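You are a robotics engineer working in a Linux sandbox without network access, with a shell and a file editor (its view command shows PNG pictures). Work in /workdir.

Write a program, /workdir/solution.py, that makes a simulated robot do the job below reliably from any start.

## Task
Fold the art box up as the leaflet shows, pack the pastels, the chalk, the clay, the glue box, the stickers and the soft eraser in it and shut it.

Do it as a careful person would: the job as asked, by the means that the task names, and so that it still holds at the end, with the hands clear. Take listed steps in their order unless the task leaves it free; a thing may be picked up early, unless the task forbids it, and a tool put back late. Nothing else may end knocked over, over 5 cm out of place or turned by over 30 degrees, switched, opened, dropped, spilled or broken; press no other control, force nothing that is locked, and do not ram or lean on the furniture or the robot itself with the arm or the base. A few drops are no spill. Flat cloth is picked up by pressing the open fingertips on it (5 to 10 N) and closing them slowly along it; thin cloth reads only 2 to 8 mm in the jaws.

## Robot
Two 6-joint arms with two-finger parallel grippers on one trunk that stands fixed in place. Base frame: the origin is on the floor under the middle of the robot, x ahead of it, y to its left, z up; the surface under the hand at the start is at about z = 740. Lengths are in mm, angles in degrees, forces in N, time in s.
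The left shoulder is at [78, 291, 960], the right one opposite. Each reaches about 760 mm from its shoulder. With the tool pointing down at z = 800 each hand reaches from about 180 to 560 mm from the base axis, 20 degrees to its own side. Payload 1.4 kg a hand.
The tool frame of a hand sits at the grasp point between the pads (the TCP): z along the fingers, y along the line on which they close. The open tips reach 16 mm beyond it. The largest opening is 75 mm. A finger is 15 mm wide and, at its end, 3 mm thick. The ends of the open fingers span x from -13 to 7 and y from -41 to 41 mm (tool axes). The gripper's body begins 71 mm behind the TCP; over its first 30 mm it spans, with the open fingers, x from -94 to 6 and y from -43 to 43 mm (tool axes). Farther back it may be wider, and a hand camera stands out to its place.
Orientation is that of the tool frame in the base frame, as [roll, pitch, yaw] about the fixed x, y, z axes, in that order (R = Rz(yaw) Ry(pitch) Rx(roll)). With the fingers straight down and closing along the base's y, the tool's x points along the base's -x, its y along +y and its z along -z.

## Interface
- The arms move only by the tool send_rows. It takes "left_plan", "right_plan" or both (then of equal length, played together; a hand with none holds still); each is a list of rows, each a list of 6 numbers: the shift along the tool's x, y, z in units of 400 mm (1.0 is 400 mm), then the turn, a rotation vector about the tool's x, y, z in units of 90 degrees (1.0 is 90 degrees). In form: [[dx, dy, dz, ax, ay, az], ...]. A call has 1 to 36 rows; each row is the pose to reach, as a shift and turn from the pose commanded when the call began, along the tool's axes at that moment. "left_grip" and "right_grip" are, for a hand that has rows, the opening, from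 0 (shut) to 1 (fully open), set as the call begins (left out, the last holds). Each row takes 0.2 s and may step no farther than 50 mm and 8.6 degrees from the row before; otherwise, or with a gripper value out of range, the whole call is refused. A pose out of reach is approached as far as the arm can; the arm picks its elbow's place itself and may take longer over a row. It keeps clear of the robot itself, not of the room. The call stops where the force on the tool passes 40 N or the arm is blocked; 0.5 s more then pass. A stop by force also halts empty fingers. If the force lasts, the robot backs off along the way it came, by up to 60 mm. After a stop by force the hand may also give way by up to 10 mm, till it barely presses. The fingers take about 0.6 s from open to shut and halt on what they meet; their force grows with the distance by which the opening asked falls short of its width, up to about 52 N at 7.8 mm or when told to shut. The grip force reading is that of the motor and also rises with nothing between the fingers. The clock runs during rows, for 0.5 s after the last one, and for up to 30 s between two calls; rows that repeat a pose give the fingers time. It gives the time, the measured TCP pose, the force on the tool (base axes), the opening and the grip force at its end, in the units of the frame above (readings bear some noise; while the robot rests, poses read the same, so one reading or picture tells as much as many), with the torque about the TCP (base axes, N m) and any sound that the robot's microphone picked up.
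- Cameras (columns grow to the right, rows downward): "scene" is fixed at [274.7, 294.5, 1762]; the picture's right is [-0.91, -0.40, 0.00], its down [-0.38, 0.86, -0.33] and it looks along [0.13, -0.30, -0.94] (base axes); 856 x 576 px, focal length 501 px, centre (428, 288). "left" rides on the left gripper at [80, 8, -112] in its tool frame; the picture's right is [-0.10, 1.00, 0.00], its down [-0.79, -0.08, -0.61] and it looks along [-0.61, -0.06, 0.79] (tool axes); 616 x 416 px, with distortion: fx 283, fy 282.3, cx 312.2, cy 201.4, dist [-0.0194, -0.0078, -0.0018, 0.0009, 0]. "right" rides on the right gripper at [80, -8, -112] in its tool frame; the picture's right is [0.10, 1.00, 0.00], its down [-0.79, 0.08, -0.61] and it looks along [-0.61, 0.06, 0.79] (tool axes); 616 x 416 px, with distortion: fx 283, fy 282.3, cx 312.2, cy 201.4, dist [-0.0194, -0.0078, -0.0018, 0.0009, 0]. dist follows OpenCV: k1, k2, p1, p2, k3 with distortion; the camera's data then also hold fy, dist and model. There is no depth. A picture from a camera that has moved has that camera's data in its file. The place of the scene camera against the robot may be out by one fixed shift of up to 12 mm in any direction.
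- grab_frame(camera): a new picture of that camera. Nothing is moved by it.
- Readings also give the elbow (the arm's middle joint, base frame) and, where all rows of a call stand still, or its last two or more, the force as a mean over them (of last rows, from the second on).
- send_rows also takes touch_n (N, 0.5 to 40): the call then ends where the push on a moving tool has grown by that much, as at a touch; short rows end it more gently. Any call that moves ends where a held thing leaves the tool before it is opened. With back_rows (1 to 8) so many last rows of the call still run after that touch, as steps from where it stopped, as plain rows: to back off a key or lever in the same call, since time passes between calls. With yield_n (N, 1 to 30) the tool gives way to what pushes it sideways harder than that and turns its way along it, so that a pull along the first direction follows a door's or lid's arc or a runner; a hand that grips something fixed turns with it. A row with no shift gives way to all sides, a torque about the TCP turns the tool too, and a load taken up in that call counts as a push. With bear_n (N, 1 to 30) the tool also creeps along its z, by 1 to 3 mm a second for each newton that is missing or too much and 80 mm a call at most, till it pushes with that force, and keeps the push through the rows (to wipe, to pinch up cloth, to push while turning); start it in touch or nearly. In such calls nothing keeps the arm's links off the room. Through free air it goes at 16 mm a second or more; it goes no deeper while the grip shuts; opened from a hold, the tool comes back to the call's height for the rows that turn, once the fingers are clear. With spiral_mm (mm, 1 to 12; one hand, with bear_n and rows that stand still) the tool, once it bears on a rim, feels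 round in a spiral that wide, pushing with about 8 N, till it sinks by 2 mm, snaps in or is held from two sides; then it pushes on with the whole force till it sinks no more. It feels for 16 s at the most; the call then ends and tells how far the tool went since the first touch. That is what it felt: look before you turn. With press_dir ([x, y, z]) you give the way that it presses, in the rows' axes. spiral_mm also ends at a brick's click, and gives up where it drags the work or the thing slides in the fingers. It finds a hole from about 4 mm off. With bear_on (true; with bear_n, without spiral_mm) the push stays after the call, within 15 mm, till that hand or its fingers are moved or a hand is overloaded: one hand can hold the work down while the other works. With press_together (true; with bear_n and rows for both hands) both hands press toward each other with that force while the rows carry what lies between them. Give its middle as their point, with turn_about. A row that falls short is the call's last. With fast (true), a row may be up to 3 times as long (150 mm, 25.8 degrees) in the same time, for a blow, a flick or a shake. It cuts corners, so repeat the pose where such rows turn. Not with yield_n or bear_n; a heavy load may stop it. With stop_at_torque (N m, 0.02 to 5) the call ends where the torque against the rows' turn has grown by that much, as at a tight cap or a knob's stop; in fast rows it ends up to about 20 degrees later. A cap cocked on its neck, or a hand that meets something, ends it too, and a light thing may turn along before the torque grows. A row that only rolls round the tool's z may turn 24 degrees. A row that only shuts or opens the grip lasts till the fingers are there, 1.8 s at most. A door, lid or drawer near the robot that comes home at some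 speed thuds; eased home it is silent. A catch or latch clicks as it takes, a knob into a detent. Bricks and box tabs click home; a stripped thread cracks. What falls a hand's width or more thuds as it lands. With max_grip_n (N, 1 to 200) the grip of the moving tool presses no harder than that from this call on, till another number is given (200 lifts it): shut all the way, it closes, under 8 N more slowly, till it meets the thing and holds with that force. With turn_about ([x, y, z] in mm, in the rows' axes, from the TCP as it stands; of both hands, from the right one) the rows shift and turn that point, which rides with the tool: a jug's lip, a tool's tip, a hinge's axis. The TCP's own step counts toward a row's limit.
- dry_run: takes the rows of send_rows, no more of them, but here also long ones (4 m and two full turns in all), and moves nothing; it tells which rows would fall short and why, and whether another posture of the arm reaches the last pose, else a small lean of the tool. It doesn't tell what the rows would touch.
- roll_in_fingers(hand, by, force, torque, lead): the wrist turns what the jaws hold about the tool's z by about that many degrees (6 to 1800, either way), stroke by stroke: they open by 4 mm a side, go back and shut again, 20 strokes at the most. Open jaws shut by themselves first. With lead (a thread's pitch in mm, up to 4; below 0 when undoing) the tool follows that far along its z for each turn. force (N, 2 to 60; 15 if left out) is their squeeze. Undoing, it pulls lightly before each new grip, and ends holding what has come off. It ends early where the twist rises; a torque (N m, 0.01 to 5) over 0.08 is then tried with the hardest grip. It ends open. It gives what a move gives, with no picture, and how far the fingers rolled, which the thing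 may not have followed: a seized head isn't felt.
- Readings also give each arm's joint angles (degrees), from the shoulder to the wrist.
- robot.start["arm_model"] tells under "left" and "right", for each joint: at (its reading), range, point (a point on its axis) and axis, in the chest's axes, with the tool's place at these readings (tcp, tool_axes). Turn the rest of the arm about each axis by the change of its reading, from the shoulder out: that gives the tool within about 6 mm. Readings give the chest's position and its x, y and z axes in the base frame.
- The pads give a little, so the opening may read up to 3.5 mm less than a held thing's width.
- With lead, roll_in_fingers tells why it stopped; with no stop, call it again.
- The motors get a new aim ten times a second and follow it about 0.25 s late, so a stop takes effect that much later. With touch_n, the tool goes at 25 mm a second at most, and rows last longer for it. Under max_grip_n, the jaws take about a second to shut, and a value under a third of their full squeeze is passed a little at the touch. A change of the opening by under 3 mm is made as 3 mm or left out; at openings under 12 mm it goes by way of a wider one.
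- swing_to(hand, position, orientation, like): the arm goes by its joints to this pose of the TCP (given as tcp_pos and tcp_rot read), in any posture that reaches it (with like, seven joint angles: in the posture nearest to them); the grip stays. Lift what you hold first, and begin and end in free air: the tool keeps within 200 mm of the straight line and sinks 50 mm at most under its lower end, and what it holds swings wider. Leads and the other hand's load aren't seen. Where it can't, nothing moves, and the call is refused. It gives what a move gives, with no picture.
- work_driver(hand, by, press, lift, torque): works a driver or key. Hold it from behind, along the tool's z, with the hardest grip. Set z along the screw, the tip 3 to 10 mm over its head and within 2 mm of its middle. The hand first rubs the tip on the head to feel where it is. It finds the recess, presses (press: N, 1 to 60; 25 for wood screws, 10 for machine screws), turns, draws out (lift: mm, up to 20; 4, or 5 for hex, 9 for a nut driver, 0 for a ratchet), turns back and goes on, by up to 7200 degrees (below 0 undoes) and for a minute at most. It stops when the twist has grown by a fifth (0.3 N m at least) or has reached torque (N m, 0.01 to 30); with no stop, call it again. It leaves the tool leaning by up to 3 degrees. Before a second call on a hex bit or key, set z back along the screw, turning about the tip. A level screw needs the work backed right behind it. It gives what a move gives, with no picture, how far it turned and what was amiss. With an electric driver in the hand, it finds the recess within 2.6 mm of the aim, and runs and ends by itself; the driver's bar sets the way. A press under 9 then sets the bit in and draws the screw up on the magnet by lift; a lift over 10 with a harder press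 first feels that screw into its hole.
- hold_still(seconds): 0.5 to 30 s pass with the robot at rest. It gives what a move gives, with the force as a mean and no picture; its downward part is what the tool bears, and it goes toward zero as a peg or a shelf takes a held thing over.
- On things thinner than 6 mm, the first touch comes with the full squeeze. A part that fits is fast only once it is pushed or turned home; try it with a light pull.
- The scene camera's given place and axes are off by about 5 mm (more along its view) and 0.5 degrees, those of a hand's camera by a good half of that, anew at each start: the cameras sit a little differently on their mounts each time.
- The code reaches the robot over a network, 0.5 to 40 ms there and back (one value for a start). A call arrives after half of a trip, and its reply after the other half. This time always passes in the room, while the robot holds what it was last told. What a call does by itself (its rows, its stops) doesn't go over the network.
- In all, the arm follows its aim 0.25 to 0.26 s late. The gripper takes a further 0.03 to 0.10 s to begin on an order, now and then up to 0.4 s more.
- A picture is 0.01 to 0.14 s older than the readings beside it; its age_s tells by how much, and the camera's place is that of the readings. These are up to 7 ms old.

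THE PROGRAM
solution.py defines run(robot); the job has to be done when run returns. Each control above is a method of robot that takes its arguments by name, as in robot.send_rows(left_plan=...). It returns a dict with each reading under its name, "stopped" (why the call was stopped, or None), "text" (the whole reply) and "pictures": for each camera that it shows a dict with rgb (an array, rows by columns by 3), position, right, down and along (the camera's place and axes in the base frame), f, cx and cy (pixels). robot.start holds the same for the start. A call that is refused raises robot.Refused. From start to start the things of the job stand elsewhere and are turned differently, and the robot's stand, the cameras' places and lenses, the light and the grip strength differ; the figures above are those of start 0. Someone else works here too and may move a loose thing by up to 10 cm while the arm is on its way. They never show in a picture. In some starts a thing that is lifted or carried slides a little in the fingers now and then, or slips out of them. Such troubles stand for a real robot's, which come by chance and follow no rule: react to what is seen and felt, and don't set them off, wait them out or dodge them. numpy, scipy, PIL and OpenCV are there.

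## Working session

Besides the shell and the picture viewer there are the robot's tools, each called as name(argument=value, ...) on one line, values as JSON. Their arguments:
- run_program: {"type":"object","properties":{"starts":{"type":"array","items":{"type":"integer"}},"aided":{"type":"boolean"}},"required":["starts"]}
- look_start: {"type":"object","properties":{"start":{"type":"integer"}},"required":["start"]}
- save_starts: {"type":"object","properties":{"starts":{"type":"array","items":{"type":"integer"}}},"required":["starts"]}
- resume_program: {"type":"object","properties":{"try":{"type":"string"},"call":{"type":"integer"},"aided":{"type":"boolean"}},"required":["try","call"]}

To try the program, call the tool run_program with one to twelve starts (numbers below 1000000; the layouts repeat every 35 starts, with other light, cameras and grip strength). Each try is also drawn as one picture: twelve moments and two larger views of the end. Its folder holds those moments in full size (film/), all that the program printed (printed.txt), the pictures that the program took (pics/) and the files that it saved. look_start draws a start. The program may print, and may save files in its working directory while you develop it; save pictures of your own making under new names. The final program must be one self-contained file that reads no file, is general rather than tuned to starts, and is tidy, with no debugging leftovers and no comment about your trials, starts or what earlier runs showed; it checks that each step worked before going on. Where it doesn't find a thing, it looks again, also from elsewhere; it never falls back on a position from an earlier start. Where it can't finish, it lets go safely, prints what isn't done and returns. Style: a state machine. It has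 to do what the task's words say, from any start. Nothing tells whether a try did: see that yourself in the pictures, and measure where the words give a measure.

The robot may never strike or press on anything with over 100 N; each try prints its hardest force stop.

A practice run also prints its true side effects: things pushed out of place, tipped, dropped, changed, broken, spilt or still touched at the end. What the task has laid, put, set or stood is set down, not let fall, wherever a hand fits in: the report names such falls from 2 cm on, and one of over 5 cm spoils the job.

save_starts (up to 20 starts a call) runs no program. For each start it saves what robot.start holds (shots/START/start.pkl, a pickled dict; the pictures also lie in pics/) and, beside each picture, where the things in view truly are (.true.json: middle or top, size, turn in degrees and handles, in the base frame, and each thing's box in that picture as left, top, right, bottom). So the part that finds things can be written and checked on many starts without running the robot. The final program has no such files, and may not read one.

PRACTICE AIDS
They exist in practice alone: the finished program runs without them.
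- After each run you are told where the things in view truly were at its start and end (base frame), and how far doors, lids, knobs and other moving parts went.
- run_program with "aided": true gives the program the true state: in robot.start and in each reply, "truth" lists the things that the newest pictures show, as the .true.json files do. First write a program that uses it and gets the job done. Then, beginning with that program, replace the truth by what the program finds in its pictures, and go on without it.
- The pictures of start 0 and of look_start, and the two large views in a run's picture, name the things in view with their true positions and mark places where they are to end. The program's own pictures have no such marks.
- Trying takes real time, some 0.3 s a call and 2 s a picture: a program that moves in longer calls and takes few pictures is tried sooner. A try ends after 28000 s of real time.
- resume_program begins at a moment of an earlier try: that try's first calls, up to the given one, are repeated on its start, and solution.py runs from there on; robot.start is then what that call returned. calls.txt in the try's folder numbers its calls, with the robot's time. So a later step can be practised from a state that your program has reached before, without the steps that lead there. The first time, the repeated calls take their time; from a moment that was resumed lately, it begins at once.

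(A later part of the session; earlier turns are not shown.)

```bash
cd /workdir; cat src/k_job.py
```

```text
# ---------------------------------------------------------------- the job

WORK_PLACE, PACKING_PLACE = on_table(408, -50, -20), on_table(380, -20, 10)  # where both arms reach best
NEARLY = np.array([30, 7])  # how near the blank has to be drawn to a place

# what each thing is to lie on, or where it is to lie in the box (x, y, yaw)
PACKING = {'pastels': (-35, 30, 0), 'chalk': 'pastels', 'clay': (-35, -35, 0), 'glue box': (49, 0, 90),
           'stickers': 'glue box', 'soft eraser': 'clay'}

SIDES = dict(near=(0, 110), far=(0, 110))
FRONT_EARS = dict(far_front_ear=(-60, 120), near_front_ear=(-60, 120))
BACK_EARS = dict(near_back_ear=(-60, 120), far_back_ear=(-60, 120))
FRONT = dict(front=(0, 95), top=(0, 90), inner=(0, 100))
LID = dict(back=(0, 92), lid=(0, 95), flap=(-10, 110), near_wing=(0, 110), far_wing=(0, 110))

# For each state: how often it may be entered, the state to go on with after trouble in it, the creases that
# have to be measured again then, and what is left undone if the job ends in it.
State = namedtuple('State', 'patience fallback creases undone')
UNFOLDED, UNSHUT = 'the box is not folded up, nothing is packed and it is not shut', 'the box is not shut'
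STATES = {
    'survey': State(4, 'survey', {}, UNFOLDED),
    'plan_work': State(5, 'plan_work', {}, UNFOLDED),
    'drag_blank': State(14, 'plan_work', {}, UNFOLDED),
    'hook_side': State(5, 'drag_blank', SIDES, UNFOLDED),
    'carry_blank': State(5, 'drag_blank', SIDES, UNFOLDED),
    'raise_sides': State(10, 'raise_sides', SIDES, UNFOLDED),
    'front_ears': State(16, 'front_ears', FRONT_EARS, UNFOLDED),
    'raise_front': State(6, 'front_ears', {'front': (0, 80), **FRONT_EARS}, UNFOLDED),
    'roll_front': State(4, 'roll_front', FRONT, UNFOLDED),
    'lock_front': State(4, 'roll_front', FRONT, UNFOLDED),
    'back_ears': State(10, 'back_ears', BACK_EARS, UNFOLDED),
    'raise_lid': State(4, 'raise_lid', LID, UNFOLDED),
    'fold_wings': State(20, 'fold_wings', LID, UNFOLDED),
    'fold_flap': State(8, 'fold_flap', LID, UNFOLDED),
    'set_box': State(9, 'set_box', LID, UNSHUT),
    'pack': State(28, 'pack', {}, UNSHUT),
    'lower_lid': State(4, 'fold_wings', LID, UNSHUT),
    'tuck_flap': State(4, 'check_lid', LID, UNSHUT),
    'press_lid': State(4, 'check_lid', LID, UNSHUT),
    'check_lid': State(10, 'check_lid', LID, UNSHUT),
    'recover': State(20, None, {}, None),
}


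class Job(Mover):
    """The job as a state machine: each state is a method that gives the name of the next."""
    stops = None  # the places to which the blank is still to be drawn; it is hooked at the last
    place = along = None  # where the tray is made, and where its front wall is hooked
    box_set = False  # whether the box is in its best place for the things as they lie
    filled = False  # whether all things are packed
    closing = None  # the left hand's path for shutting the lid

    def __init__(self, robot):
        super().__init__(robot)
        self.visits, self.working = Counter(), 'survey'

    def step(self, state):
        """Runs a state and gives the next one, or None at the end."""
        self.visits[state] += 1
        self.working = self.working if state == 'recover' else state
        if self.visits[state] > STATES[state].patience:
            return self.give_up()
        try:
            return getattr(self, state)()
        except Exception as trouble:
            print(f'{state}: {trouble}')
            return 'recover'

    def free_hands(self):
        self.hold, self.pressing = None, False
        loads = [self.let_go(arm) for arm in (self.right, self.left)]
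        for arm in (self.right, self.left, self.right):
            with contextlib.suppress(NoWay):
                self.rest(arm)
        return [load.name for load in loads if load]

    def recover(self):
        """Frees the hands after trouble and looks how things stand."""
        state, dropped = STATES[self.working], self.free_hands()
        if self.working == 'survey':
            self.reset(1)
            return 'survey'
        try:
            self.look(2.5 * ON_TABLE, **state.creases)
        except Lost:
            self.seek_box()
            self.look(2.5 * ON_TABLE, **state.creases)
        if state.creases:
            self.inspect(self.left if self.locked else self.right, **state.creases)
        for name in dropped:
            self.find_again(name, looks=2)
        return state.fallback

    def give_up(self):
            self.free_hands()
        print(f'Not done: {STATES[self.working].undone}.')
        if STATES[self.working].undone == UNSHUT and self.unpacked():
            print(f'Not packed: {", ".join(self.unpacked())}.')

    def in_the_way(self, floors, margin=14):
        """The things that the box would meet in these places."""
        rim = rim_of(placed(self.box))[::3]
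        rim = np.vstack([app(floor, rim) for floor in floors])
        return [name for name in THINGS if name in self.blocks and self.blocks[name].room(rim, 0).min() < margin]

    def passing(self, stops):
        """The places through which the blank passes on its way by some stops."""
        return [blend(a, b, part) for a, b in zip([self.box.floor] + stops, stops) for part in np.linspace(0, 1, 7)[1:]]

    def can_drag(self, stops):
        there = copy.copy(self)
        with contextlib.suppress(NoWay):
            for stop in stops:
                for _ in range(3):
                    if (gap(there.box.floor, stop) > NEARLY).any():
                        there.box = there.box.but(there.plan_drag(stop)[0][-1])
            return (gap(there.box.floor, stops[-1]) <= NEARLY).all()
        return False

    def plan_stops(self, start):
        """The stops on the blank's way to where it is hooked, with a detour if that spares moving a thing."""
        here, rim = self.box.floor, rim_of(placed(self.box))[::3]
        detours = [pose(blend(here, start, 0.5)[:3, 3] + [x, y, 0], blend(here, start, turn)[:3, :3])
                   for x, y in itertools.product(range(-100, 101, 25), range(-120, 121, 40)) for turn in (0.25, 0.5, 0.75, 1)]
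        detours = [T for T in detours if self.table.depth(app(T, [0, 50, 0])) > 50 and self.table.room(app(T, rim), 0).min() > 10]

        def cost(stops):
            met = [self.blocks[name] for margin in (5, 22) for name in self.in_the_way(self.passing(stops), margin)]
            bother = sum(60 + min(stretch(arm, block.pose[:3, 3]) for arm in (self.left, self.right)) for block in met)
            return bother + sum(120 + gap(a, b) @ [1, 3] for a, b in zip([here] + stops, stops))

        routes = sorted([[start]] + [[T, start] for T in detours], key=cost)
        return next((stops for stops in routes[:8] if len(stops) == 1 or self.can_drag(stops)), [start])

    def work_places(self, along):
        """The places (worth, pose, things in the way, along) for making the tray, with its front hooked at along."""
        table, choices = self.table, tray_ways(along)
        places = np.array([on_table(*p) for p in itertools.product(range(370, 476, 15), range(-194, 63, 16), range(-40, 1, 5))])
        slack = self.left.solve(places[:, None] @ np.array(carry_path(np.eye(4), np.eye(4))))[1].min(1)
        for ways in choices:
            places, slack = places[slack > 2], slack[slack > 2]
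            slack = np.minimum(slack, np.max([self.right.solve(places[:, None] @ poses_of(way.path))[1].min(1) for way in ways], 0))
        rim = rim_of(placed(self.box))[::3]
        for place, worth in zip(places[slack > 2], np.minimum(slack[slack > 2], 7)):
            dragged = np.vstack([app(blend(self.box.floor, place, part), rim) for part in (0.25, 0.5, 0.75, 1)])
            room = min(table.room(dragged[-len(rim):], -10).min(),
                       table.depth(app(place, [(-10, -87, 0), (-10, 87, 0), (along - 20, -215, 0)])).min())
            overhang = max(-table.depth(app(place, [(-101, -87, 0), (-101, 87, 0)])).min(), 0)
            if room > 12:
                rooms = {name: block.room(dragged, 0).min() for name, block in self.blocks.items() if name in THINGS}
                crowded = {name for name in rooms if rooms[name] < 22}.union(self.cramping(place, along))
                room = min([room, 36] + [rooms[name] for name in rooms if name not in crowded])
                tight = max(270 - app(place, [-101, -87, 0])[0], 0) + max(45 - table.depth(app(place, [0, 84, 0])), 0) / 2
                worth += room / 6 - overhang / 10 - tight / 2 - along / 30 - gap(place, WORK_PLACE) @ [0.04, 0.2] - 4 * len(crowded)
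                yield worth, place, crowded, along

    def cramping(self, place, along):
        """The things that would be in the right hand's way as it makes the tray at a place."""
        low = low_sweep(along)
        return [name for name in THINGS if name in self.blocks and self.blocks[name].room(app(place, low[:, :3]), low[:, 3]).min() < 14]

    def plan_work(self):
        """Chooses where the blank is to be hooked and where the tray is to be made, and clears that place."""
        for arm in (self.left, self.right):
            self.rest(arm)
            self.grip(arm, OPEN)
        places = sorted((option for along in FRONT_HOOKS for option in self.work_places(along)), key=lambda option: -option[0])
        for _, self.place, crowded, self.along in places[:120]:
            cleared = copy.copy(self)
            cleared.box = self.box.but(self.place)
            cleared.blocks = {name: block for name, block in self.blocks.items() if name not in crowded}
            if all(cleared.best_way(self.right, ways) for ways in tray_ways(self.along)[::-1]):
                starts = [(shift, pose(shift * self.table.pose[:3, 0]) @ self.place) for shift in range(-36, 49, 12)]
                ease, start = max(((cleared.hooking(start, 23) - abs(shift) / 8, start) for shift, start in starts), key=lambda pair: pair[0])
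                if ease > -np.inf:
                    self.stops = self.plan_stops(start)
                    names = [name for name in THINGS if name in self.in_the_way(self.passing(self.stops), 22) + self.cramping(self.place, self.along)]
                    self.log('work', self.place[:2, 3], round(yaw_of(self.place)), [(*T[:2, 3].round().astype(int).tolist(), round(yaw_of(T))) for T in self.stops], crowded, names, self.along)
                    self.clear_away(names)
                    return 'drag_blank'
        raise Trouble('there is no room to fold the box')

    def clear_away(self, names, floors=()):
        """Puts things aside, out of the box's way through these places and to its work place."""
        floors = [self.box.floor, *floors, *self.passing(self.stops), self.place, self.place @ pose([0, -70, 0])]
        boxes = [self.box.but(floor) for floor in floors]
        while names:
            name, *names = sorted(names, key=lambda name: not self.plan_move(name, self.free_spots(name, boxes)))
            self.park(name, boxes)

    def off_edge(self, point, margin):
        """Whether a fingertip that hooks card at a point comes down well on the table or else well beside it."""
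        return abs(self.table.depth(point) - 5) > margin

    def hooking(self, floor, margin):
        """How easily the hands can take the blank up at a place and carry it to the work place; -inf if not at all."""
        there = copy.copy(self)
        there.box = self.box.but(floor)
        if (self.off_edge(app(floor, SIDE_EDGE[:3, 3]), margin) and there.room_for(there.box) > -8
                and there.margin(self.left, carry_path(floor, self.place), 20, skip=[*PANELS, 'partner']).min() > 2):
            return (there.best_way(self.right, far_press_ways()) or [-np.inf])[0]
        return -np.inf

    def creased(self):
        """Whether both sides stand far enough off the table for a finger to raise them."""
        return self.box.angles['far'] > 8 and self.box.angles['near'] > 40

    def drag_blank(self):
        """Draws the flat blank to where it is to be hooked."""
        for arm in (self.left, self.right):
            self.rest(arm)
        self.look(2.5 * ON_TABLE)
        if self.creased():
            return 'raise_sides'
        if (gap(self.box.floor, self.stops[-1]) < NEARLY).all() and self.hooking(self.box.floor, 11) > -np.inf:
            self.stops = self.stops[-1:]
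            return 'hook_side'
        if len(self.stops) > 1 and (gap(self.box.floor, self.stops[0]) < NEARLY).all():
            self.stops.pop(0)
        floors, poses = self.plan_drag(self.stops[0])
        self.log('drag', len(floors), len(poses), floors[-1][:2, 3].round(), round(yaw_of(floors[-1])))
        if self.in_the_way(floors[1:], 5):
            self.clear_away(self.in_the_way(floors[1:], 5), floors)
        else:
            self.drag_box(floors, poses, min(7 + self.visits['drag_blank'], 12))
        return 'drag_blank'

    def hook_side(self):
        """The right hand holds the far side down; the left turns the blank up by the near side, which creases both."""
        left, right = self.left, self.right
        self.hold_down(right, self.choose(right, far_press_ways()).path, 0)
        if self.box.angles['near'] < 50:
            self.hook(left, SIDE_HOOK)
            self.go({left: left.pose @ CENTRING}, {left: 0}, stride=5, wait=4, max_grip_n=200)
        else:
            self.slip_over(left, self.box['near'] @ SIDE_GRIP)
            self.grip(left, 0, max_grip_n=200)
            self.follow(left, [Box(about_far(turn), {'near': angle})['near'] @ SIDE_GRIP for turn, angle in ((10, 48), (23, 26))], stride=10)
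        self.rep('side', left)
        if left.opening < 1:
            raise Trouble('the near side is not in the jaws')
        grip = inv(self.box.floor) @ left.pose
        self.follow(left, [turned_up(grip, turn) for turn in (7, 14, 21, 27)], wait=1)
        self.follow(left, [turned_up(grip, turn) for turn in (21, 14, 9)])
        self.lift_off(right, 30)
        flat = self.box.but(far=22, near=25)
        self.box = flat.but(flat.floor @ about_far(30))
        self.rest(right)
        self.box = flat
        return 'carry_blank'

    def carry_blank(self):
        """Sets the blank down in its place and folds the near side over."""
        left, ends = self.left, (self.box.floor, self.place @ pose([-9, 0, 0]))
        path = carry_path(*ends)
        self.go({left: path[0]})
        self.go({left: path[1:5] + [up(path[5], 20)]}, turn=5)
        self.go({left: path[5]}, stride=4, wait=1)
        self.rep('landed', left)
        path = carry_path(*ends, np.clip(left.pose[2, 3] - path[5][2, 3] - 4, 0, 15))
        self.go({left: path[6:9]}, wait=1)
        self.go({left: path[9:-1]}, wait=1)
        self.grip(left, 30, 4)
        self.box = self.box.but(self.place, near=60, far=18)
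        self.go({left: path[-1]})
        self.approach(left, FLOOR_PRESS, OPEN)
        self.inspect(self.right, 2.5 * ON_TABLE, near=(30, 90), far=(0, 40))
        return 'raise_sides' if self.creased() else 'drag_blank'

    def hold_tray(self):
        """Holds the floor down, after putting aside any thing that has been moved into the way."""
        names = list(self.strays.intersection(self.cramping(self.place, self.along) + self.in_the_way([self.place], 10)))
        self.strays = frozenset()
        if names:
            self.free_hands()
            self.clear_away(names)
        self.hold_floor(self.place)

    def raise_sides(self):
        self.hold_tray()
        side = next((side for side in ('far', 'near') if self.box.angles[side] < 80), None)
        if side is None:
            return 'front_ears'
        way, back = side_push_paths(self.box, side)
        self.approach(self.right, way, 40)
        self.follow(self.right, way[1], wait=1)
        self.follow(self.right, way[2:], stride=8, wait=2)
        self.follow(self.right, back, stride=8)
        self.box = self.box.but(**{side: 89, side + '_front_ear': -38, side + '_back_ear': -38})
        self.inspect(self.right, **{side: (20, 110), side + '_front_ear': (-60, 10)})
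        return 'raise_sides'

    def front_ears(self):
        self.hold_tray()
        ear = next((ear for ear in ('far_front_ear', 'near_front_ear') if self.box.angles[ear] < 72), None)
        if ear is None:
            return 'raise_front'
        self.fold(self.right, ear, ear_ways(self.box, ear), dwell=30)
        self.inspect(self.right, **{ear: (-40, 120)})
        return 'front_ears'

    def raise_front(self):
        self.hold_tray()
        paths = [front_hook_path(along) for along in sorted((-30, *FRONT_HOOKS), key=lambda along: abs(along - self.along))
                 if self.off_edge(app(self.box.floor, [along - 5, -203, 0]), 12)]
        paths = [path for path in paths if self.margin(self.right, self.box.floor @ poses_of(path), HOOK_OPENING).min() > 0]
        path = paths[(self.visits['raise_front'] - 1) % len(paths)] if paths else front_hook_path(self.along)
        self.hook(self.right, path)
        self.follow(self.right, [pose(shift) @ path[-1].pose for shift in ([0, -25, 0], [0, -50, 40])], stride=10)
        self.box = self.box.but(front=44)
        self.inspect(self.right, front=(0, 80))
        return 'roll_front' if self.box.angles['front'] > 25 else 'raise_front'

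    def roll_front(self):
        self.hold_tray()
        right, paths = self.right, roll_paths(self.box)
        self.approach(right, paths[0][0], 60)
        self.follow(right, paths[0][0][1])
        self.follow(right, paths[0][0][2:], stride=10)
        for path, opening in paths[1:]:
            self.follow(right, path, opening, stride=8)
        return 'lock_front'

    def press_wall(self, y, force):
        """Presses on top of the doubled wall with the shut fingers."""
        self.follow(self.right, clamp_step(-10, y=y), 0, wait=3)
        self.follow(self.right, [clamp_step(-2, 0, push, y) for push in (4, force)], stride=8, wait=2)
        self.rep('pressed', self.right)
        self.follow(self.right, [clamp_step(-2, y=y), clamp_step(-10, y=y)])

    def lock_front(self):
        """Squeezes the inner wall upright, so that its tabs find their slots, and presses them home.

        They click a little before they are right down, so a second press comes over the inner wall itself.
        """
        right, self.heard = self.right, ''
        self.follow(right, [clamp_step(29, -13, 3, -78), clamp_step(29, -5, 3, -81)], 0, turn=2, wait=2, max_grip_n=200)
        if not 6 < right.opening < 14:
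            raise Trouble('the inner wall has not rolled over')
        self.follow(right, clamp_step(29), 0, turn=3, wait=4, max_grip_n=6)
        self.follow(right, clamp_step(36, 0, 14), stride=6, wait=1)
        self.rep('slid', right)
        y = app(inv(self.box.floor) @ right.pose, TIP)[1] + 1
        self.follow(right, clamp_step(36, 0, 8), 16, wait=4, max_grip_n=200)
        self.follow(right, [clamp_step(30, y=y - 1), clamp_step(-12, y=y)], wait=1)
        self.press_wall(y, 25)
        self.press_wall(y + 4, 25)
        if self.heard.count('click') < 2:
            self.press_wall(y + 4, 32)
        self.follow(right, clamp_step(-50, y=y + 4))
        self.box = self.box.but(front=90, top=90, inner=90, near=90, far=90, near_front_ear=90, far_front_ear=90)
        if 'click' not in self.heard:
            raise Trouble('the tabs have not clicked home')
        self.locked = True
        return 'back_ears'

    def back_ears(self):
        self.hold_front()
        ear = next((ear for ear in ('near_back_ear', 'far_back_ear') if self.box.angles[ear] < 75), None)
        if ear is None:
            return 'raise_lid'
        self.sweep(self.left, self.choose(self.left, sweep_ways(self.box, ear)))
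        self.box = self.box.but(**{ear: 92})
        self.inspect(self.left, **{ear: (-40, 120)})
        return 'back_ears'

    def raise_lid(self):
        self.hold_front()
        box = placed(self.box).but(back=0)
        courses = [(-abs(flap) / 10, course(box.but(tilted(box.floor, 14), back=-3), dict(back=92, flap=flap), dict(back=30, flap=0), box.floor))
                   for flap in (0, -10, 10)]
        self.fold(self.left, 'flap', [fold_way('flap', grip, *c) for grip in FLAP_GRIPS for c in courses])
        self.inspect(self.left, back=(0, 60))
        return 'fold_wings' if self.box.angles['back'] > 15 else 'raise_lid'

    def fold_wings(self):
        self.hold_front()
        wing = next((wing for wing in ('near_wing', 'far_wing') if self.box.angles[wing] < 81), None)
        if wing is None:
            return 'fold_flap'
        box, way = placed(self.box), 1 if wing == 'far_wing' else -1
        grips = [pinch(36, 48 * way, slant * way, camera) for slant in (45, 60, 80) for camera in (1, -1)]
        courses = [(end / 10 - 6 * (end < 157) - abs(last - 40) / 10,
                    course(box, {'back': last, 'flap': -12 * (end > 150), wing: end}, {'back': 30, 'flap': 0, wing: let_go_at(end)}))
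                   for last in (25, 47, 70) for end in ((157, 110, 90) if box.angles[wing] < 40 else (157, 152))]
        self.fold(self.left, wing, [fold_way(wing, grip, *c) for grip in grips for c in courses], dwell=30)
        self.inspect(self.left, back=(5, 60), **{wing: (0, 110)})
        return 'fold_wings'

    def fold_flap(self):
        self.hold_front()
        courses = [((end - 150) / 3 + last / 10, course(placed(self.box), dict(back=last, flap=end), dict(back=30, flap=let_go_at(end))))
                   for end in (150, 140, 130, 120) for last in (10, 20, 35)]
        self.fold(self.left, 'flap', [fold_way('flap', grip, *c) for grip in FLAP_GRIPS for c in courses])
        self.inspect(self.left, back=(5, 60), flap=(0, 110))
        return 'set_box' if self.box.angles['flap'] > 55 else 'fold_flap'

    def set_box(self):
        """Slides the box, with what is in it, to where both hands reach into it and it can be shut."""
        if self.filled:
            return 'lower_lid'
        self.rest(self.left)
        self.hold_front()
        back = inv(self.box.floor)
        contents = {name: self.blocks.pop(name) for name in THINGS if name in self.blocks and self.box.holds(self.blocks[name])}
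        try:
            self.choose(self.left, closing_ways(self.box), PACKING_PLACE)
        finally:
            self.blocks.update({name: Block(self.box.floor @ back @ block.pose, block.size) for name, block in contents.items()})
        self.box_set = True
        return 'pack'

    def slots(self, name, spare=False):
        """The places (worth, pose) in the box for a thing: its own, or else (and with spare) any that is free."""
        block, slot, floor = self.blocks[name], PACKING[name], self.box.floor @ pose([0, 0, CARD / 2])
        others = {key: other for key, other in self.blocks.items() if key != name and key in THINGS}
        tops = {key: other.pose @ pose([0, 0, other.size[2] / 2]) for key, other in others.items()
                if self.packed(key) and lies_flat(other, self.things(but=key))}
        own = [tops[slot]] if slot in tops else [] if slot in THINGS else [floor @ pose([*slot[:2], 0], Rz(slot[2]))]
        grid = itertools.product(range(-70, 71, 10), range(-50, 61, 10), (0, 90))
        anywhere = [*tops.values(), *(floor @ pose([x, y, 0], Rz(yaw)) for x, y, yaw in grid)]
        for bases, clearance in (([] if spare else own, 3), (anywhere, 12), (anywhere, 3)):
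            laid = [Block(base @ pose([0, 0, block.size[2] / 2]), block.size) for base in bases]
            free = [spot.pose for spot in laid if self.inside(spot) and all(
                other.room(spot.outline(), 0).min() > (3 if other.top() < spot.bottom() + 2 else clearance) for other in others.values())]
            if free:
                break
        return [(-sum(gap(T, base)[0] for base in own) / 10, T @ pose(R=Rz(yaw)))
                for T in free[::len(free) // 30 + 1] for yaw in range(0, 360, 90 if name == 'stickers' else 180)]

    def inside(self, block):
        """Whether a thing lies in the box, under its rim and clear of where the wings and the flap go."""
        corners = app(inv(self.box.floor), block.corners())
        return ((corners > [-94, -74, -5]) & (corners < [94, 87, 49])).all()

    def packed(self, name):
        """Whether a thing is in the box; one that lies aslant has to be well down in it."""
        block = self.blocks.get(name)
        return block is not None and self.inside(block) and (lies_flat(block, self.things(but=name)) or block.top() < TABLE + 36)

    def unpacked(self):
        return [] if self.filled else [name for name in PACKING if not self.packed(name)]

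    def pack(self):
        """Packs one thing: if there is one, one that can be picked up as it lies."""
        self.release_front()
        self.look()
        for name in THINGS.keys() - self.blocks.keys():
            with contextlib.suppress(Trouble):
                self.find_again(name)
        names = [name for name in self.unpacked() if name in self.blocks]
        if not self.unpacked():
            self.filled, self.blocks = True, {'table': self.table}
            return 'lower_lid'
        if not names:
            return self.give_up()
        ready = [name for name in names if PACKING[name] not in names]
        options = [(name, self.slots(name)) for name in ready]
        if not any(self.plan_move(*option) for option in options):
            if not self.box_set and self.visits['set_box'] < 5 and any(map(self.can_lift, ready)):
                return 'set_box'
            options += [(name, self.slots(name, spare=True)) for name in ready]
        self.box_set = False
        for name, slots in sorted(options, key=lambda option: not self.plan_move(*option)):
            if self.move_thing(name, slots):
                return 'pack'
        self.park(names[self.visits['pack'] % len(names)], [self.box, self.box.but(PACKING_PLACE)])
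        return 'pack'

    def lower_lid(self):
        """Pushes the lid over till its wings are in the box and its flap lies on the right hand's inner finger."""
        left, right, raised = self.left, self.right, 2 + len(LID_RAISING)
        self.rest(left)
        self.hold_front()
        self.closing = path = self.choose(left, closing_ways(self.box)).path
        self.approach(left, path, 0)
        self.follow(left, path[1], wait=1)
        self.follow(left, path[2:raised], stride=12, wait=20)
        self.grip(right, HORN_OPENING)
        self.hold, horn = None, horn_step(HORN_LEANS[0], 8, 1.5, 5)
        self.follow(right, [clamp_step(12), horn_step(HORN_LEANS[0], 6), horn], stride=8, wait=1)
        self.follow_both(path[raised:raised + len(LID_LOWERING)], horn, stride=8, wait=1)
        self.box = self.box.but(back=90, lid=62)
        self.look(back=(60, 92), lid=(20, 95))
        if self.box.angles['lid'] < 54:
            raise Trouble('the lid does not come down')
        return 'tuck_flap'

    def tuck_flap(self):
        """Stands the shoehorn up, so that the flap slides down it into the box as the lid is pushed on."""
        self.follow(self.right, [horn_step(lean) for lean in HORN_LEANS], turn=4, wait=1)
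        self.follow(self.left, self.closing[-1 - len(LID_TUCKING):-1], stride=5, wait=2)
        self.box = self.box.but(lid=82, flap=100)
        self.look(lid=(45, 95))
        self.rep('tucked', self.left)
        if self.box.angles['lid'] < 74:
            raise Trouble('the flap does not go in')
        return 'press_lid'

    def press_lid(self):
        """Draws the shoehorn out and presses the lid home."""
        left, (far, steep) = self.left, HORN_LEANS
        T, out = inv(self.box.floor) @ left.pose, horn_step(far).pose
        home = up(T, 55 - app(T, TIP)[2])
        self.follow_both(Step(up(T, -8), (0, 0, -7)), [horn_step((far + steep) / 2), out, out @ pose([0, 0, -35])],
                         {self.right: HORN_OPENING + 5}, stride=8, turn=6)
        self.rep('out', left)
        self.follow(left, Step(home, (0, 0, -9)), stride=6, wait=25)
        self.rep('pressed', left)
        self.box = self.box.but(lid=90, flap=90)
        self.follow(left, [home, up(home, 15)], stride=3)
        self.lift_off(left)
        return 'check_lid'

    def check_lid(self):
        """Looks whether the lid stays shut with the hands clear, and presses it again if it stands ajar."""
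        self.inspect((self.left, self.right)[self.visits['check_lid'] % 2], back=(0, 92), lid=(0, 100))
        for arm in (self.right, self.left):
            self.rest(arm)
        ajar = 180 - self.box.angles['back'] - self.box.angles['lid']
        if ajar < 4:
            print('The box is folded up, packed and shut.')
            return None
        if ajar > 17:
            self.inspect(self.left, **LID)
            return 'fold_wings'
        spot = app(self.box.but(back=88, lid=94)['lid'], [130, 0, -CARD / 2])
        options = [(arm, pokes(arm, [spot], *stance)[0]) for stance in STANCES for arm in (self.left, self.right)]
        arm, T = max(options, key=lambda option: min(self.margin(option[0], [option[1], up(option[1], 60)], 0).min(), 10))
        self.travel(arm, up(T, 60), 0)
        self.go({arm: [up(T, 30), T, Step(T, 12 * DOWN)]}, stride=5, wait=25)
        self.go({arm: [T, up(T, 15), up(T, 60)]}, stride=3)
        return 'check_lid'


def run(robot):
    job, state = Job(robot), 'survey'
    while state:
        state = job.step(state)
```

```bash
cd /workdir; cat src/j_work.py
```

```text
# ---------------------------------------------------------------- working on the box

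class Worker(Lookout):
    """Plans and does the single moves on the box."""
    hold = None  # the right hand's pose in the box's frame while it holds the front wall
    pressing = False  # whether the left hand holds the floor down
    locked = False  # whether the front wall is locked

    def follow(self, arm, path, opening=None, **options):
        """Moves through steps that are given in the box's frame."""
        self.go({arm: steps(path, self.box.floor)}, {} if opening is None else {arm: opening}, **options)

    def follow_both(self, left_path, right_path, openings=(), **options):
        self.go({self.left: steps(left_path, self.box.floor), self.right: steps(right_path, self.box.floor)}, openings, **options)

    def approach(self, arm, path, opening):
        self.travel(arm, self.box.floor @ steps(path)[0].pose, opening)

    def lift_off(self, arm, height=60):
        self.go({arm: [up(arm.pose, 5), up(arm.pose, height)]})

    def hold_down(self, arm, path, opening):
        self.approach(arm, path, opening)
        self.follow(arm, path[1], wait=1)
        self.follow(arm, path[2:], stride=5, wait=1)

    def hook(self, arm, path):
        self.approach(arm, path, HOOK_OPENING)
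        self.follow(arm, path[1], wait=1)
        self.follow(arm, path[2:4], stride=5, wait=1)
        self.follow(arm, path[4:6], stride=5, wait=1)
        self.follow(arm, path[6:], stride=8, turn=5)

    def settle(self, arm, T):
        """Goes to a pose close by and makes up for the arm's friction; gives the shift that this took."""
        self.go({arm: T}, stride=10, wait=1)
        miss = (T[:3, 3] - arm.pose[:3, 3]) * [1, 1, 0]
        if np.linalg.norm(miss) > 1.5:
            self.go({arm: pose(miss) @ T}, wait=1)
        return pose(miss)

    def drag(self, paths, checks=()):
        """Draws something along the table under the shut fingers of one hand or both.

        It ends early if at one of the steps in checks the fingers have come off.
        """
        for arm in filter(paths.get, (self.right, self.left)):
            self.grip(arm, 0, 1)
            self.travel(arm, paths[arm][0].pose)
            paths[arm] = steps(paths[arm], self.settle(arm, paths[arm][1].pose))
        self.go({arm: path[2] for arm, path in paths.items()}, stride=5, wait=1)
        [self.rep('poked', arm) for arm in paths]
        for first, last in zip((3, *checks), (*checks, None)):
            if all(arm.pose[2, 3] > arm.goal[2, 3] - 12 for arm in paths):
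                self.go({arm: path[first:last] for arm, path in paths.items()}, stride=10, turn=3, wait=2)
                [self.rep('drawn', arm) for arm in paths]
        self.go({arm: [up(arm.pose, 3), up(arm.pose, 40)] for arm in paths}, stride=8)

    def drag_margin(self, arm, poses, force):
        """The joints' margins while a hand draws something through some poses, and as it is lifted off."""
        q = arm.pushing(arm.solve(poses)[0], pull_along(poses, force))
        return np.min([slack_of(q) + 4, arm.trunk_room(q) - 16, arm.solve(up(poses, 40))[1] + 4], 0)

    def best_pokes(self, arm, floors, rows):
        """The poses of a hand that stays on one spot of the card, as far as it can, through some places of the box."""
        def flat_under(spot):
            return any(abs(self.box[name][2, 2]) > 0.995 and outside(self.box.corners(name)[:, :2], app(self.box.floor, spot)) < -10
                       for name in NAMES)

        best = -np.inf, []
        for spot, stance in itertools.product(filter(flat_under, itertools.product((0, -65, 65), rows, [CARD / 2])), STANCES):
            points = np.array([app(floor, spot) for floor in floors])
            poses = pokes(arm, points, *stance)
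            margins = np.minimum(self.drag_margin(arm, poses, 12), self.table.depth(points) - 15)
            if margins[0] > 6:
                margins = np.min([margins] + [self.margin(arm, up(poses, height), 0, skip=['partner']) for height in (0, 40)], 0)
            count = (margins > 6).cumprod().sum()
            worth = 30 * count + margins[:count].min(initial=20) + (abs(spot[1]) - abs(spot[0])) / 12 - abs(stance[0]) / 4
            best = max(best, (worth, poses[:count]), key=lambda pair: pair[0])
        return best[1]

    def plan_drag(self, place):
        """The places through which the box can be drawn toward a place, and the hands' poses.

        The box lags behind the fingers, so they go farther than it is to. One hand alone cannot turn it.
        """
        here, front, back, lag = self.box.floor, (-115, -55), (113, 175, 230, 280), 0.8
        for goal, rows in ((place, {self.left: back, self.right: front}), (pose(place[:3, 3], here[:3, :3]), {self.right: front + (55,)})):
            travel = max(np.linalg.norm(app(goal, spot) - app(here, spot)) for spot in ([0, -115, 0], [0, 280, 0]))
            parts = np.linspace(0, np.clip(230 / (travel + 1), 0.5, 1 / lag), 9)
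            poses = {arm: self.best_pokes(arm, [blend(here, goal, part) for part in parts], rows[arm]) for arm in rows}
            count = min(map(len, poses.values())) if len(rows) > 1 else min(len(poses[self.right]), 4)
            if count > 2:
                return [blend(here, goal, lag * part) for part in parts[:count]], {arm: path[:count] for arm, path in poses.items()}
        raise NoWay('the hands cannot draw the box to its place')

    def drag_box(self, floors, poses, force):
        self.drag({arm: drag_path(path, force) for arm, path in poses.items()})
        self.box, self.pressing = self.box.but(floors[-1]), False
        self.look(2.5 * ON_TABLE)

    def hold_floor(self, place):
        """Holds the floor down with the left hand; a box that has strayed from its place is drawn back first."""
        if (gap(self.box.floor, place) > [35, 8]).any():
            self.lift_off(self.left, 70 * self.pressing)
            self.drag_box(*self.plan_drag(place), 10)
            self.rest(self.right)
        if not self.pressing:
            on_top = (opening for opening in (OPEN, 50, 25) if self.table.depth(app(self.box.floor, [-opening / 2 - 4, 84, 0])) > 28)
            self.hold_down(self.left, FLOOR_PRESS, next(on_top, 0))
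            self.pressing = True

    def hold_front(self):
        if self.hold is None:
            self.approach(self.right, up(FRONT_HOLD, 55), 28)
            self.follow(self.right, FRONT_HOLD, wait=1)
            self.grip(self.right, 0, max_grip_n=200)
            self.rep('front', self.right)
            if not 5 < self.right.opening < 14:
                raise Trouble('the front wall is not in the jaws')
            self.hold = FRONT_HOLD
        if self.pressing:
            self.lift_off(self.left, 70)
            self.pressing = False

    def release_front(self):
        if self.hold is not None:
            self.grip(self.right, 30)
            self.lift_off(self.right, 55)
            self.hold = None

    def room_for(self, box, fixed_only=False):
        """The least room round a box."""
        rim = rim_of(box)[::4]
        return min(block.room(rim, 0).min() for block in [TRUNK, self.table] + ([] if fixed_only else self.things()))

    def leeway(self, box):
        """What it is worth that a box leaves room round itself, and over each thing for a hand."""
        rim = rim_of(box)[::4]
        rooms = [block.room(rim * [1, 1, 0] + [0, 0, block.pose[2, 3]], 0).min() for block in self.things()]
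        return min(self.room_for(box), 40) / 5 + sum(min(room - 60, 0) / 4 for room in rooms)

    def places(self, wanted=None):
        """The places (worth, pose) for the box: the nearer to the wanted place or to where it is, the better.

        At a wanted place it is let go, so the table has to reach under its back wall, where the lid weighs on it.
        """
        here = self.box.floor
        if self.hold is None:
            shifts = itertools.product((0, 7, 14, 21), (0, -12, 12)) if self.pressing else [(0, 0)]
            return [(-5 * any(shift) - np.hypot(*shift) / 8, pose([*shift, 0]) @ here) for shift in shifts]
        grid = itertools.product(range(345, 521, 25), range(-180, 96, 25), range(-38, 46, 8))
        places = [T for T in itertools.starmap(on_table, grid) if self.table.depth(T[:3, 3]) > 70]
        if wanted is None:
            return [(0, here)] + [(-3 - gap(here, T) @ [0.02, 0.1], T) for T in places]
        return [(self.leeway(self.box.but(T)) - gap(wanted, T) @ [0.1, 0.25] + min(self.table.depth(app(T, [0, 100, 0])) - 35, 0), T)
                for T in [here] + places]

    def best_way(self, arm, ways, places=None):
        """The best of some ways to do a step: (worth, place for the box, way), or None."""
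        partner, options, best = self.other(arm), [], None
        costs, spots = map(np.array, zip(*places or [(0, self.box.floor)]))

        @functools.cache
        def free(k):
            boxes = (self.box.but(blend(self.box.floor, spots[k], part)) for part in (1, 0.7, 0.35))
            return k == 0 or min(self.room_for(box, fixed_only=self.pressing) for box in boxes) > 12

        for way in ways:
            if self.hold is not None and way.partner is None:
                way = way._replace(partner=[box.floor @ self.hold for box in way.states])
            slack = arm.solve(spots[:, None] @ poses_of(way.path))[1].min(1)
            if way.partner:
                slack = np.minimum(slack, partner.solve(spots[:, None] @ np.array(way.partner))[1].min(1))
            options += [(way.worth + costs[k], min(slack[k], 12), k, way) for k in np.flatnonzero(slack > 2)]
        options = (option for option in sorted(options, key=lambda option: -option[0] - option[1]) if free(option[2]))
        for worth, margin, k, way in itertools.islice(options, 1500):
            least = max(2, best[0] - worth) if best else 2
            if best and margin <= least:
                break
            postures = arm.solve(spots[k] @ poses_of(way.path))[0]
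            others = partner.solve(spots[k] @ np.array(way.partner))[0] if way.partner else [None] * len(postures)
            for box, q, opening, other in list(zip(way.states, postures, way.openings, others))[::-1]:
                box = box.but(spots[k] @ box.floor)
                margin = min(margin, self.room(arm, q, opening, box, other, PANELS))
                if other is not None and margin > least:
                    margin = min(margin, self.room(partner, other, 20, touching=PANELS, skip=[*PANELS, 'partner']))
                if self.hold is not None and margin > least:
                    margin = min(margin, self.room_for(box))
                if margin <= least:
                    break
            else:
                best = worth + margin, spots[k], way
        return best

    def choose(self, arm, ways, wanted=None):
        """Chooses one of some ways to do a step and a place for the box, and takes the box there."""
        for _ in range(4):
            best = self.best_way(arm, ways, self.places(wanted))
            if best is None:
                break
            _, place, way = best
            self.log('plan', round(best[0]), *[(place[:2, 3].round(), round(yaw_of(place)))] * int(gap(place, self.box.floor).max() > 0.1))
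            if gap(place, self.box.floor).max() < 0.1:
                return way
            if not self.pressing:
                self.present(place)
                return way
            self.nudge(place)
            if self.best_way(arm, [way]):
                return way
        raise NoWay(f'the {arm.name} hand cannot reach its work')

    def nudge(self, place):
        """Slides the box a little way under the hand that holds it down; the soft arm has to go some way farther."""
        shift = place[:3, 3] - self.box.floor[:3, 3]
        poses, force = [self.left.goal, pose(shift + 8 * unit(shift)) @ self.left.goal], FLOOR_PRESS[-1].force
        self.go({self.left: drag_path(poses, 12)[2:]}, stride=5, wait=2)
        self.go({self.left: Step(pose(shift) @ poses[0], force)}, stride=5, wait=1)
        self.box = self.box.but(place)
        self.look()

    def present(self, place):
        """Slides the box to a place by its front wall, its back raised off the table."""
        lift = 12 if self.box.angles['back'] < 15 else 3
        self.travel(self.left, pose([330, 380, 960], FRONT_GRIP))
        self.go({self.right: [floor @ self.hold for floor in (tilted(self.box.floor, lift), tilted(place, lift), place)]},
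                turn=5, wait=1)
        self.box = self.box.but(place)
        self.look(back=(-5, 60))

    def slip_over(self, arm, grip):
        self.travel(arm, grip @ pose([0, 0, -FOLD_ENTRY]), FOLD_OPENING)
        self.go({arm: grip}, wait=1)

    def fold(self, arm, panel, ways, dwell=0):
        """Grips a panel, takes the box through the states of one of the ways, and lets go.

        A crease that is folded right over is held there for dwell rows, so that it springs back less.
        """
        way = self.choose(arm, ways)
        grip = inv(way.states[1][panel]) @ way.path[1].pose
        states = [box.but(self.box.floor @ box.floor) for box in way.states[1:-1]]
        if gap(states[0].floor, self.box.floor)[1] > 5:
            self.go({self.right: states[0].floor @ self.hold}, turn=4, wait=1)
            self.box = self.box.but(states[0].floor)
            self.look(IN_HAND, back=(-20, 10))

        def both(states):
            paths = {arm: [box[panel] @ grip for box in states]}
            return paths if self.hold is None else {**paths, self.right: [box.floor @ self.hold for box in states]}

        self.slip_over(arm, self.box[panel] @ grip)
        self.go(both(states[:1]), {arm: 0}, wait=3, max_grip_n=200)
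        self.rep('grip', arm)
        if arm.opening < 1:
            raise Trouble(f'the {panel.replace("_", " ")} is not in the jaws')
        self.go(both(states[1:13]), wait=1 + dwell * (states[12].angles[panel] > 135))
        self.rep('bent', arm)
        self.go(both(states[13:]), wait=1)
        self.box = states[-1]
        self.grip(arm, 12, 2)
        self.grip(arm, 25, 1)
        self.go({arm: arm.goal @ pose([0, 0, -FOLD_ENTRY])})

    def sweep(self, arm, way):
        self.approach(arm, way.path, way.openings[0])
        self.follow(arm, way.path[1], wait=1)
        for opening, stage in itertools.groupby(zip(way.openings[2:], way.path[2:]), key=lambda pair: pair[0]):
            self.follow(arm, [step for _, step in stage], opening, stride=10, wait=0 if opening else 2, max_grip_n=200)
            self.rep(f'swept {opening}', arm)


# ---------------------------------------------------------------- moving things

GRIP_FORCE, DRAW_FORCE, OVER_WALLS = 12, 9, 62
Load = namedtuple('Load', 'name pose size')  # what a hand carries, with its pose in the tool frame


class Mover(Worker):
    """Picks things up and sets them down."""

    def __init__(self, robot):
        super().__init__(robot)
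        self.draws = Counter()  # how often each thing has been drawn

    def thing_margin(self, arm, poses, opening, name):
        """The margins of a hand that works on a thing while the other one rests."""
        partner = self.other(arm)
        return self.margin(arm, poses, opening, other=partner.solve(REST[partner.side])[0], touching=['floor'], skip=[name])

    def plan_move(self, name, targets, block=None):
        """The best arm, grasp and target (worth, pose) for moving a thing; None if there is none."""
        if not targets:
            return None
        block, best = block or self.blocks[name], (-np.inf, None)
        choices, (worths, goals) = grasps(block.size), map(np.array, zip(*targets))
        for arm in (self.left, self.right):
            def margins(poses, openings, height):
                return np.minimum(np.min([self.thing_margin(arm, up(poses, h), openings, name) for h in (0, height / 2, height)], 0), 8)

            picks = margins(block.pose @ np.array([g.pose for g in choices]), [min(g.width + 26, OPEN) for g in choices], 40)
            for grasp, margin in sorted(zip(choices, picks), key=lambda pair: -pair[0].worth - pair[1]):
                if margin > 2 and grasp.worth + margin + worths.max() + 8 > best[0]:
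                    puts = margins(goals @ grasp.held, grasp.width + 8, OVER_WALLS)
                    scores = np.where(puts > 0, grasp.worth + margin + worths + puts, -np.inf)
                    best = max(best, (scores.max(), (arm, grasp, goals[scores.argmax()])), key=lambda pair: pair[0])
        return best[1]

    def can_lift(self, name):
        return self.plan_move(name, [(0, self.blocks[name].pose)]) is not None

    def slides(self, name):
        """The free ways (worth, shifts, arm) along which one of the arms might draw a thing over the table."""
        others = [other.room for key, other in self.blocks.items() if key != name] + [functools.partial(self.box.room, skip=['floor'])]
        outline = self.blocks[name].outline()
        crowding = min([room(outline, 0).min() for room in others] + [self.table.depth(outline).min() - 10])
        for turn, length in itertools.product(range(0, 360, 15), (25, 60, 100, 140, 180)):
            shifts = np.linspace(0, length, 7)[:, None] * Rz(turn)[:, 0]
            swept = outline + shifts[1:, None]
            rooms = np.min([room(swept, 0) for room in others] + [self.table.depth(swept) - 10], (0, 2))
            steady = min(*handle_on(self.blocks[name], shifts[-1])[1], 12)
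            for arm in (self.left, self.right):
                awkward = stretch(arm, swept[-1].mean(0)) / 12 + max(stretch(arm, outline.mean(0)) - 250, 0) / 6
                if rooms.min() > min(10, crowding - 1):
                    yield min(rooms[-1], 40) / 3 + min(rooms.min(), 25) / 3 + 1.5 * steady - awkward - length / 50, shifts, arm

    def plan_draw(self, name, targets, tries):
        """The best way (arm, the thing at its end, the hand's poses) to draw a thing to where it can be picked up.

        The more tries there have been, the more it is left to chance, so that one that failed is not made over again.
        """
        block, fallback, random = self.blocks[name], None, np.random.default_rng(tries)

        def awkward(block):
            return min(stretch(arm, block.pose[:3, 3]) for arm in (self.left, self.right))

        def strain(stance):
            return np.abs(stance) @ [0.17, 0.03, 0.03] + 8 * (abs(stance[0]) > 45)

        @functools.cache
        def stances(arm):
            toward = unit((arm.kin.base - block.pose[:3, 3]) * [1, 1, 0])
            points = np.outer((-12, 0, 12), toward) + up(block.pose, block.size[2] / 2)[:3, 3]
            margins = self.thing_margin(arm, np.array([pokes(arm, points, *stance) for stance in ALL_STANCES]), 0, name).max(1)
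            worths = {stance: min(margin, 20) - strain(stance) for stance, margin in zip(ALL_STANCES, margins) if margin > 0}
            return sorted(worths, key=worths.get)[-25:]

        def ways(arm, shifts):
            toward = unit((arm.kin.base - block.pose[:3, 3]) * [1, 1, 0]) @ block.pose[:3, :2]
            middle, spare = handle_on(block, shifts[-1])
            offsets = [np.clip(part * toward, np.minimum(11 - spare, 0), np.maximum(spare - 11, 0)) for part in (0, 30, -30)]
            for offset, stance in itertools.product(offsets, stances(arm)):
                poses = pokes(arm, app(block.pose, [*middle + offset, block.size[2] / 2]) + shifts, *stance)
                margin = arm.solve(poses)[1].min() > 3 and min(self.drag_margin(arm, poses, DRAW_FORCE).min(), 15)
                margin = margin > 3 and min(self.thing_margin(arm, poses, 0, name).min(), margin)
                if margin > 3:
                    yield margin - strain(stance) - np.linalg.norm(offset) / 4, poses

        for _, shifts, arm in sorted(self.slides(name), key=lambda slide: random.normal(0, 0.7 * tries) - slide[0])[:60]:
            _, poses = max(ways(arm, shifts), key=lambda way: way[0], default=(0, None))
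            end = Block(pose(shifts[-1]) @ block.pose, block.size)
            if poses is not None and self.plan_move(name, targets, end):
                return arm, end, poses
            if poses is not None and awkward(end) < awkward(block) - 35:
                fallback = fallback or (arm, end, poses)
        return fallback

    def relays(self, name, targets):
        """Free places (worth, pose) close by, to which a thing can be shifted so as to be taken on to a target."""
        block = self.blocks[name]
        if not self.can_lift(name):
            return []
        spots = [Block(pose([*block.pose[:2, 3] + shift, TABLE + block.size[2] / 2], Rz(yaw)), block.size)
                 for shift in itertools.product(range(-100, 101, 20), repeat=2) for yaw in range(0, 180, 45)]
        spots = [spot for spot in spots if self.table.depth(spot.pose[:3, 3]) > 35
                 and min(other.room(spot.outline(), 0).min() for other in [self.box, *self.things(but=name)]) > 15]
        spots.sort(key=lambda spot: max(stretch(arm, spot.pose[:3, 3]) for arm in (self.left, self.right)))
        return [(0, spot.pose @ pose(R=Rz(yaw))) for spot in spots[:20] if self.plan_move(name, targets, spot) for yaw in (0, 180)]

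    def hover(self, arm, T, opening):
        """Goes to where the hand's camera sees what lies at a grasp, and takes pictures."""
        poses = np.array([T @ pose([0, 0, -back]) for back in range(120, 39, -20)])
        margins = np.minimum(self.margin(arm, poses, opening), 8)
        if margins.max() < 0:
            return []
        self.travel(arm, poses[margins.argmax()], opening)
        return [self.see(arm.camera), self.see(self.scene)]

    def still_there(self, arm, name, T):
        """Looks at a thing from over a pose, and tells whether it and the others lie as they were thought to."""
        before = self.blocks[name]
        self.rest(self.other(arm))
        views = self.hover(arm, T, OPEN)
        self.find_again(name, views)
        block = self.blocks[name] = self.blocks[name].aligned(before)
        self.log('  pick', name, arm.side, gap(block.pose, before.pose))
        others_moved = views and self.notice_moves(views)
        return not others_moved and block.size == before.size and (gap(block.pose, before.pose) < [8, 8]).all()

    def check_neighbours(self, name):
        """Looks closely at the things that may have come to lie next to one."""
        for key, block in list(self.blocks.items()):
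            if key in THINGS and key != name and not self.box.holds(block) and gap(block.pose, self.blocks[name].pose)[0] < 200:
                self.find_again(key, looks=1)

    def draw(self, name, arm, end, poses):
        before = self.blocks[name]
        if self.still_there(arm, name, poses[0]):
            self.drag({arm: drag_path(pose(self.blocks[name].pose[:3, 3] - before.pose[:3, 3]) @ poses, DRAW_FORCE)}, checks=(4, 6))
            self.blocks[name] = end
            self.find_again(name, self.hover(arm, poses[-1], OPEN))
            self.log('  drawn', name, gap(self.blocks[name].aligned(end).pose, end.pose))

    def grasp(self, name, arm, grasp):
        """Tries to pick a thing up, and tells whether it is in the hand."""
        if not self.still_there(arm, name, self.blocks[name].pose @ grasp.pose):
            return False
        T = self.blocks[name].pose @ grasp.pose
        self.travel(arm, up(T, 32), min(grasp.width + 26, OPEN))
        self.settle(arm, T)
        self.rep('at ' + name, arm)
        down = arm.pose[2, 3] < T[2, 3] + 7
        if down:
            self.grip(arm, 0, 6, max_grip_n=GRIP_FORCE)
        if down and abs(arm.opening - grasp.width + 1.5) < 5:
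            arm.load = Load(name, inv(grasp.held), self.blocks.pop(name).size)
        else:
            self.grip(arm, min(grasp.width + 26, OPEN))
        self.go({arm: [up(T, 15), up(T, 40)]}, stride=10)
        self.rep('lifted', arm)
        if not down:
            self.check_neighbours(name)
        return arm.load is not None

    def riders(self, name):
        """The things that lie on a thing."""
        block = self.blocks[name]
        return [key for key, other in self.blocks.items() if key in THINGS and other.bottom() > block.bottom() + 6
                and block.room(other.outline() * [1, 1, 0] + [0, 0, block.top()], 0).min() < 1]

    def bring_nearer(self, name, targets):
        """Shifts or draws a thing toward where it can be taken to a target; False if there is no way to."""
        relays = self.relays(name, targets)
        if self.plan_move(name, relays):
            return self.move_thing(name, relays)
        plan = self.plan_draw(name, targets, self.draws[name])
        if plan is not None:
            self.log('draw', name, self.blocks[name].pose[:2, 3].round(), plan[1].pose[:2, 3].round())
            self.draws[name] += 1
            self.draw(name, *plan)
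        return plan is not None

    def pick(self, name, targets):
        """Picks a thing up, freeing it and bringing it nearer if need be. Gives arm, grasp and target, or None."""
        for rider in self.riders(name):
            self.park(rider, [self.box])
        for _ in range(8):
            plan = self.plan_move(name, targets)
            if plan is None and not self.bring_nearer(name, targets):
                return None
            if plan is not None and self.grasp(name, *plan[:2]):
                return plan
        raise Trouble(f'the hand does not get hold of the {name}')

    def move_thing(self, name, targets):
        """Takes a thing to one of the targets and looks where it lies; False if there is no way to."""
        plan = self.pick(name, targets)
        if plan is None:
            return False
        arm, grasp, target = plan
        T, size = target @ grasp.held, arm.load.size
        self.travel(arm, up(T, OVER_WALLS))
        self.settle(arm, up(T, 12))
        self.go({arm: Step(pose((T[:3, 3] - arm.pose[:3, 3]) * [0.5, 0.5, 0]) @ T, (0, 0, -2))}, stride=4, wait=1)
        self.rep('put', arm)
        self.grip(arm, grasp.width + 8)
        arm.load, self.blocks[name] = None, Block(target, size)
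        self.go({arm: [up(T, 20), up(T, OVER_WALLS)]}, stride=12)
        self.find_again(name, looks=1)
        self.log('  put', name, gap(self.blocks[name].aligned(Block(target, size)).pose, target))
        return True

    def free_spots(self, name, boxes):
        """The best places (worth, pose) for a thing, clear of these boxes: on the table, or else on another thing."""
        block, found = self.blocks[name], []
        radius, height = np.hypot(*block.size[:2]) / 2, block.size[2] / 2
        spots = np.array(list(itertools.product(range(130, 631, 20), range(-700, 701, 20), [TABLE + height])))
        room = np.min([other.room(spots, radius + 25 * (key == 'table')) for key, other in self.blocks.items() if key != name]
                      + [box.room(spots, radius + 10) for box in boxes] + [self.table.depth(spots) - radius + 5], 0)
        for arm in (self.left, self.right):
            worth = np.minimum(room, 40) / 4 - np.maximum(stretch(arm, spots), 70) / 10 - np.linalg.norm(spots - block.pose[:3, 3], axis=1) / 60
            worth[room <= 20] = -np.inf
            found += [(worth[k], pose(spots[k], Rz(yaw))) for k in np.argsort(-worth)[:25] if room[k] > 20 for yaw in range(0, 360, 90)]
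        for key, base in self.blocks.items():
            if key in THINGS and key != name and base.size[1] >= 30 and base.bottom() < TABLE + 2 and not self.riders(key):
                T = base.pose @ pose([0, 0, base.size[2] / 2 + height])
                if min(box.room(Block(T, block.size).outline() * [1, 1, 0] + [0, 0, TABLE], 0).min() for box in boxes) > 25:
                    found += [(-18 - gap(T, block.pose)[0] / 60, T @ pose(R=Rz(yaw))) for yaw in (0, 180)]
        return found

    def park(self, name, boxes):
        if not self.move_thing(name, self.free_spots(name, boxes)):
            raise Trouble(f'the {name} cannot be moved to a better place')

    def let_go(self, arm):
        """Frees a hand after trouble: what it carries is set down where it is, and it backs away."""
        load, arm.load = arm.load, None
        if load is not None:
            T = arm.pose @ load.pose
            self.blocks[load.name] = Block(pose([*T[:2, 3], TABLE + load.size[2] / 2], Rz(yaw_of(T))), load.size)
            if arm.opening > 20 and 'left the tool' not in str(self.reply['stopped']):
                with contextlib.suppress(Trouble):
                    self.go({arm: up(arm.pose, self.blocks[load.name].pose[2, 3] - T[2, 3])}, touch_n=6)
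        with contextlib.suppress(Trouble):
            self.go({arm: arm.pose}, {arm: min(arm.opening + 20, OPEN)}, wait=3, max_grip_n=200)
        if arm.pose[2, 3] < TABLE + 130:
            ways = np.array([up(arm.pose @ pose([0, 0, -back]), 60 - back) for back in (60, 40, 20, 0)])
            ways = steps(list(ways[np.argsort(-np.minimum(self.margin(arm, ways, arm.opening, touching=()), 10), kind='stable')]))
            try:
                self.go({arm: ways[0]}, stride=12)
            except Trouble:
                for way in ways:
                    with contextlib.suppress(Trouble, self.robot.Refused):
                        self.anchor(arm, arm.command_for(way))
                        break
        return load
```

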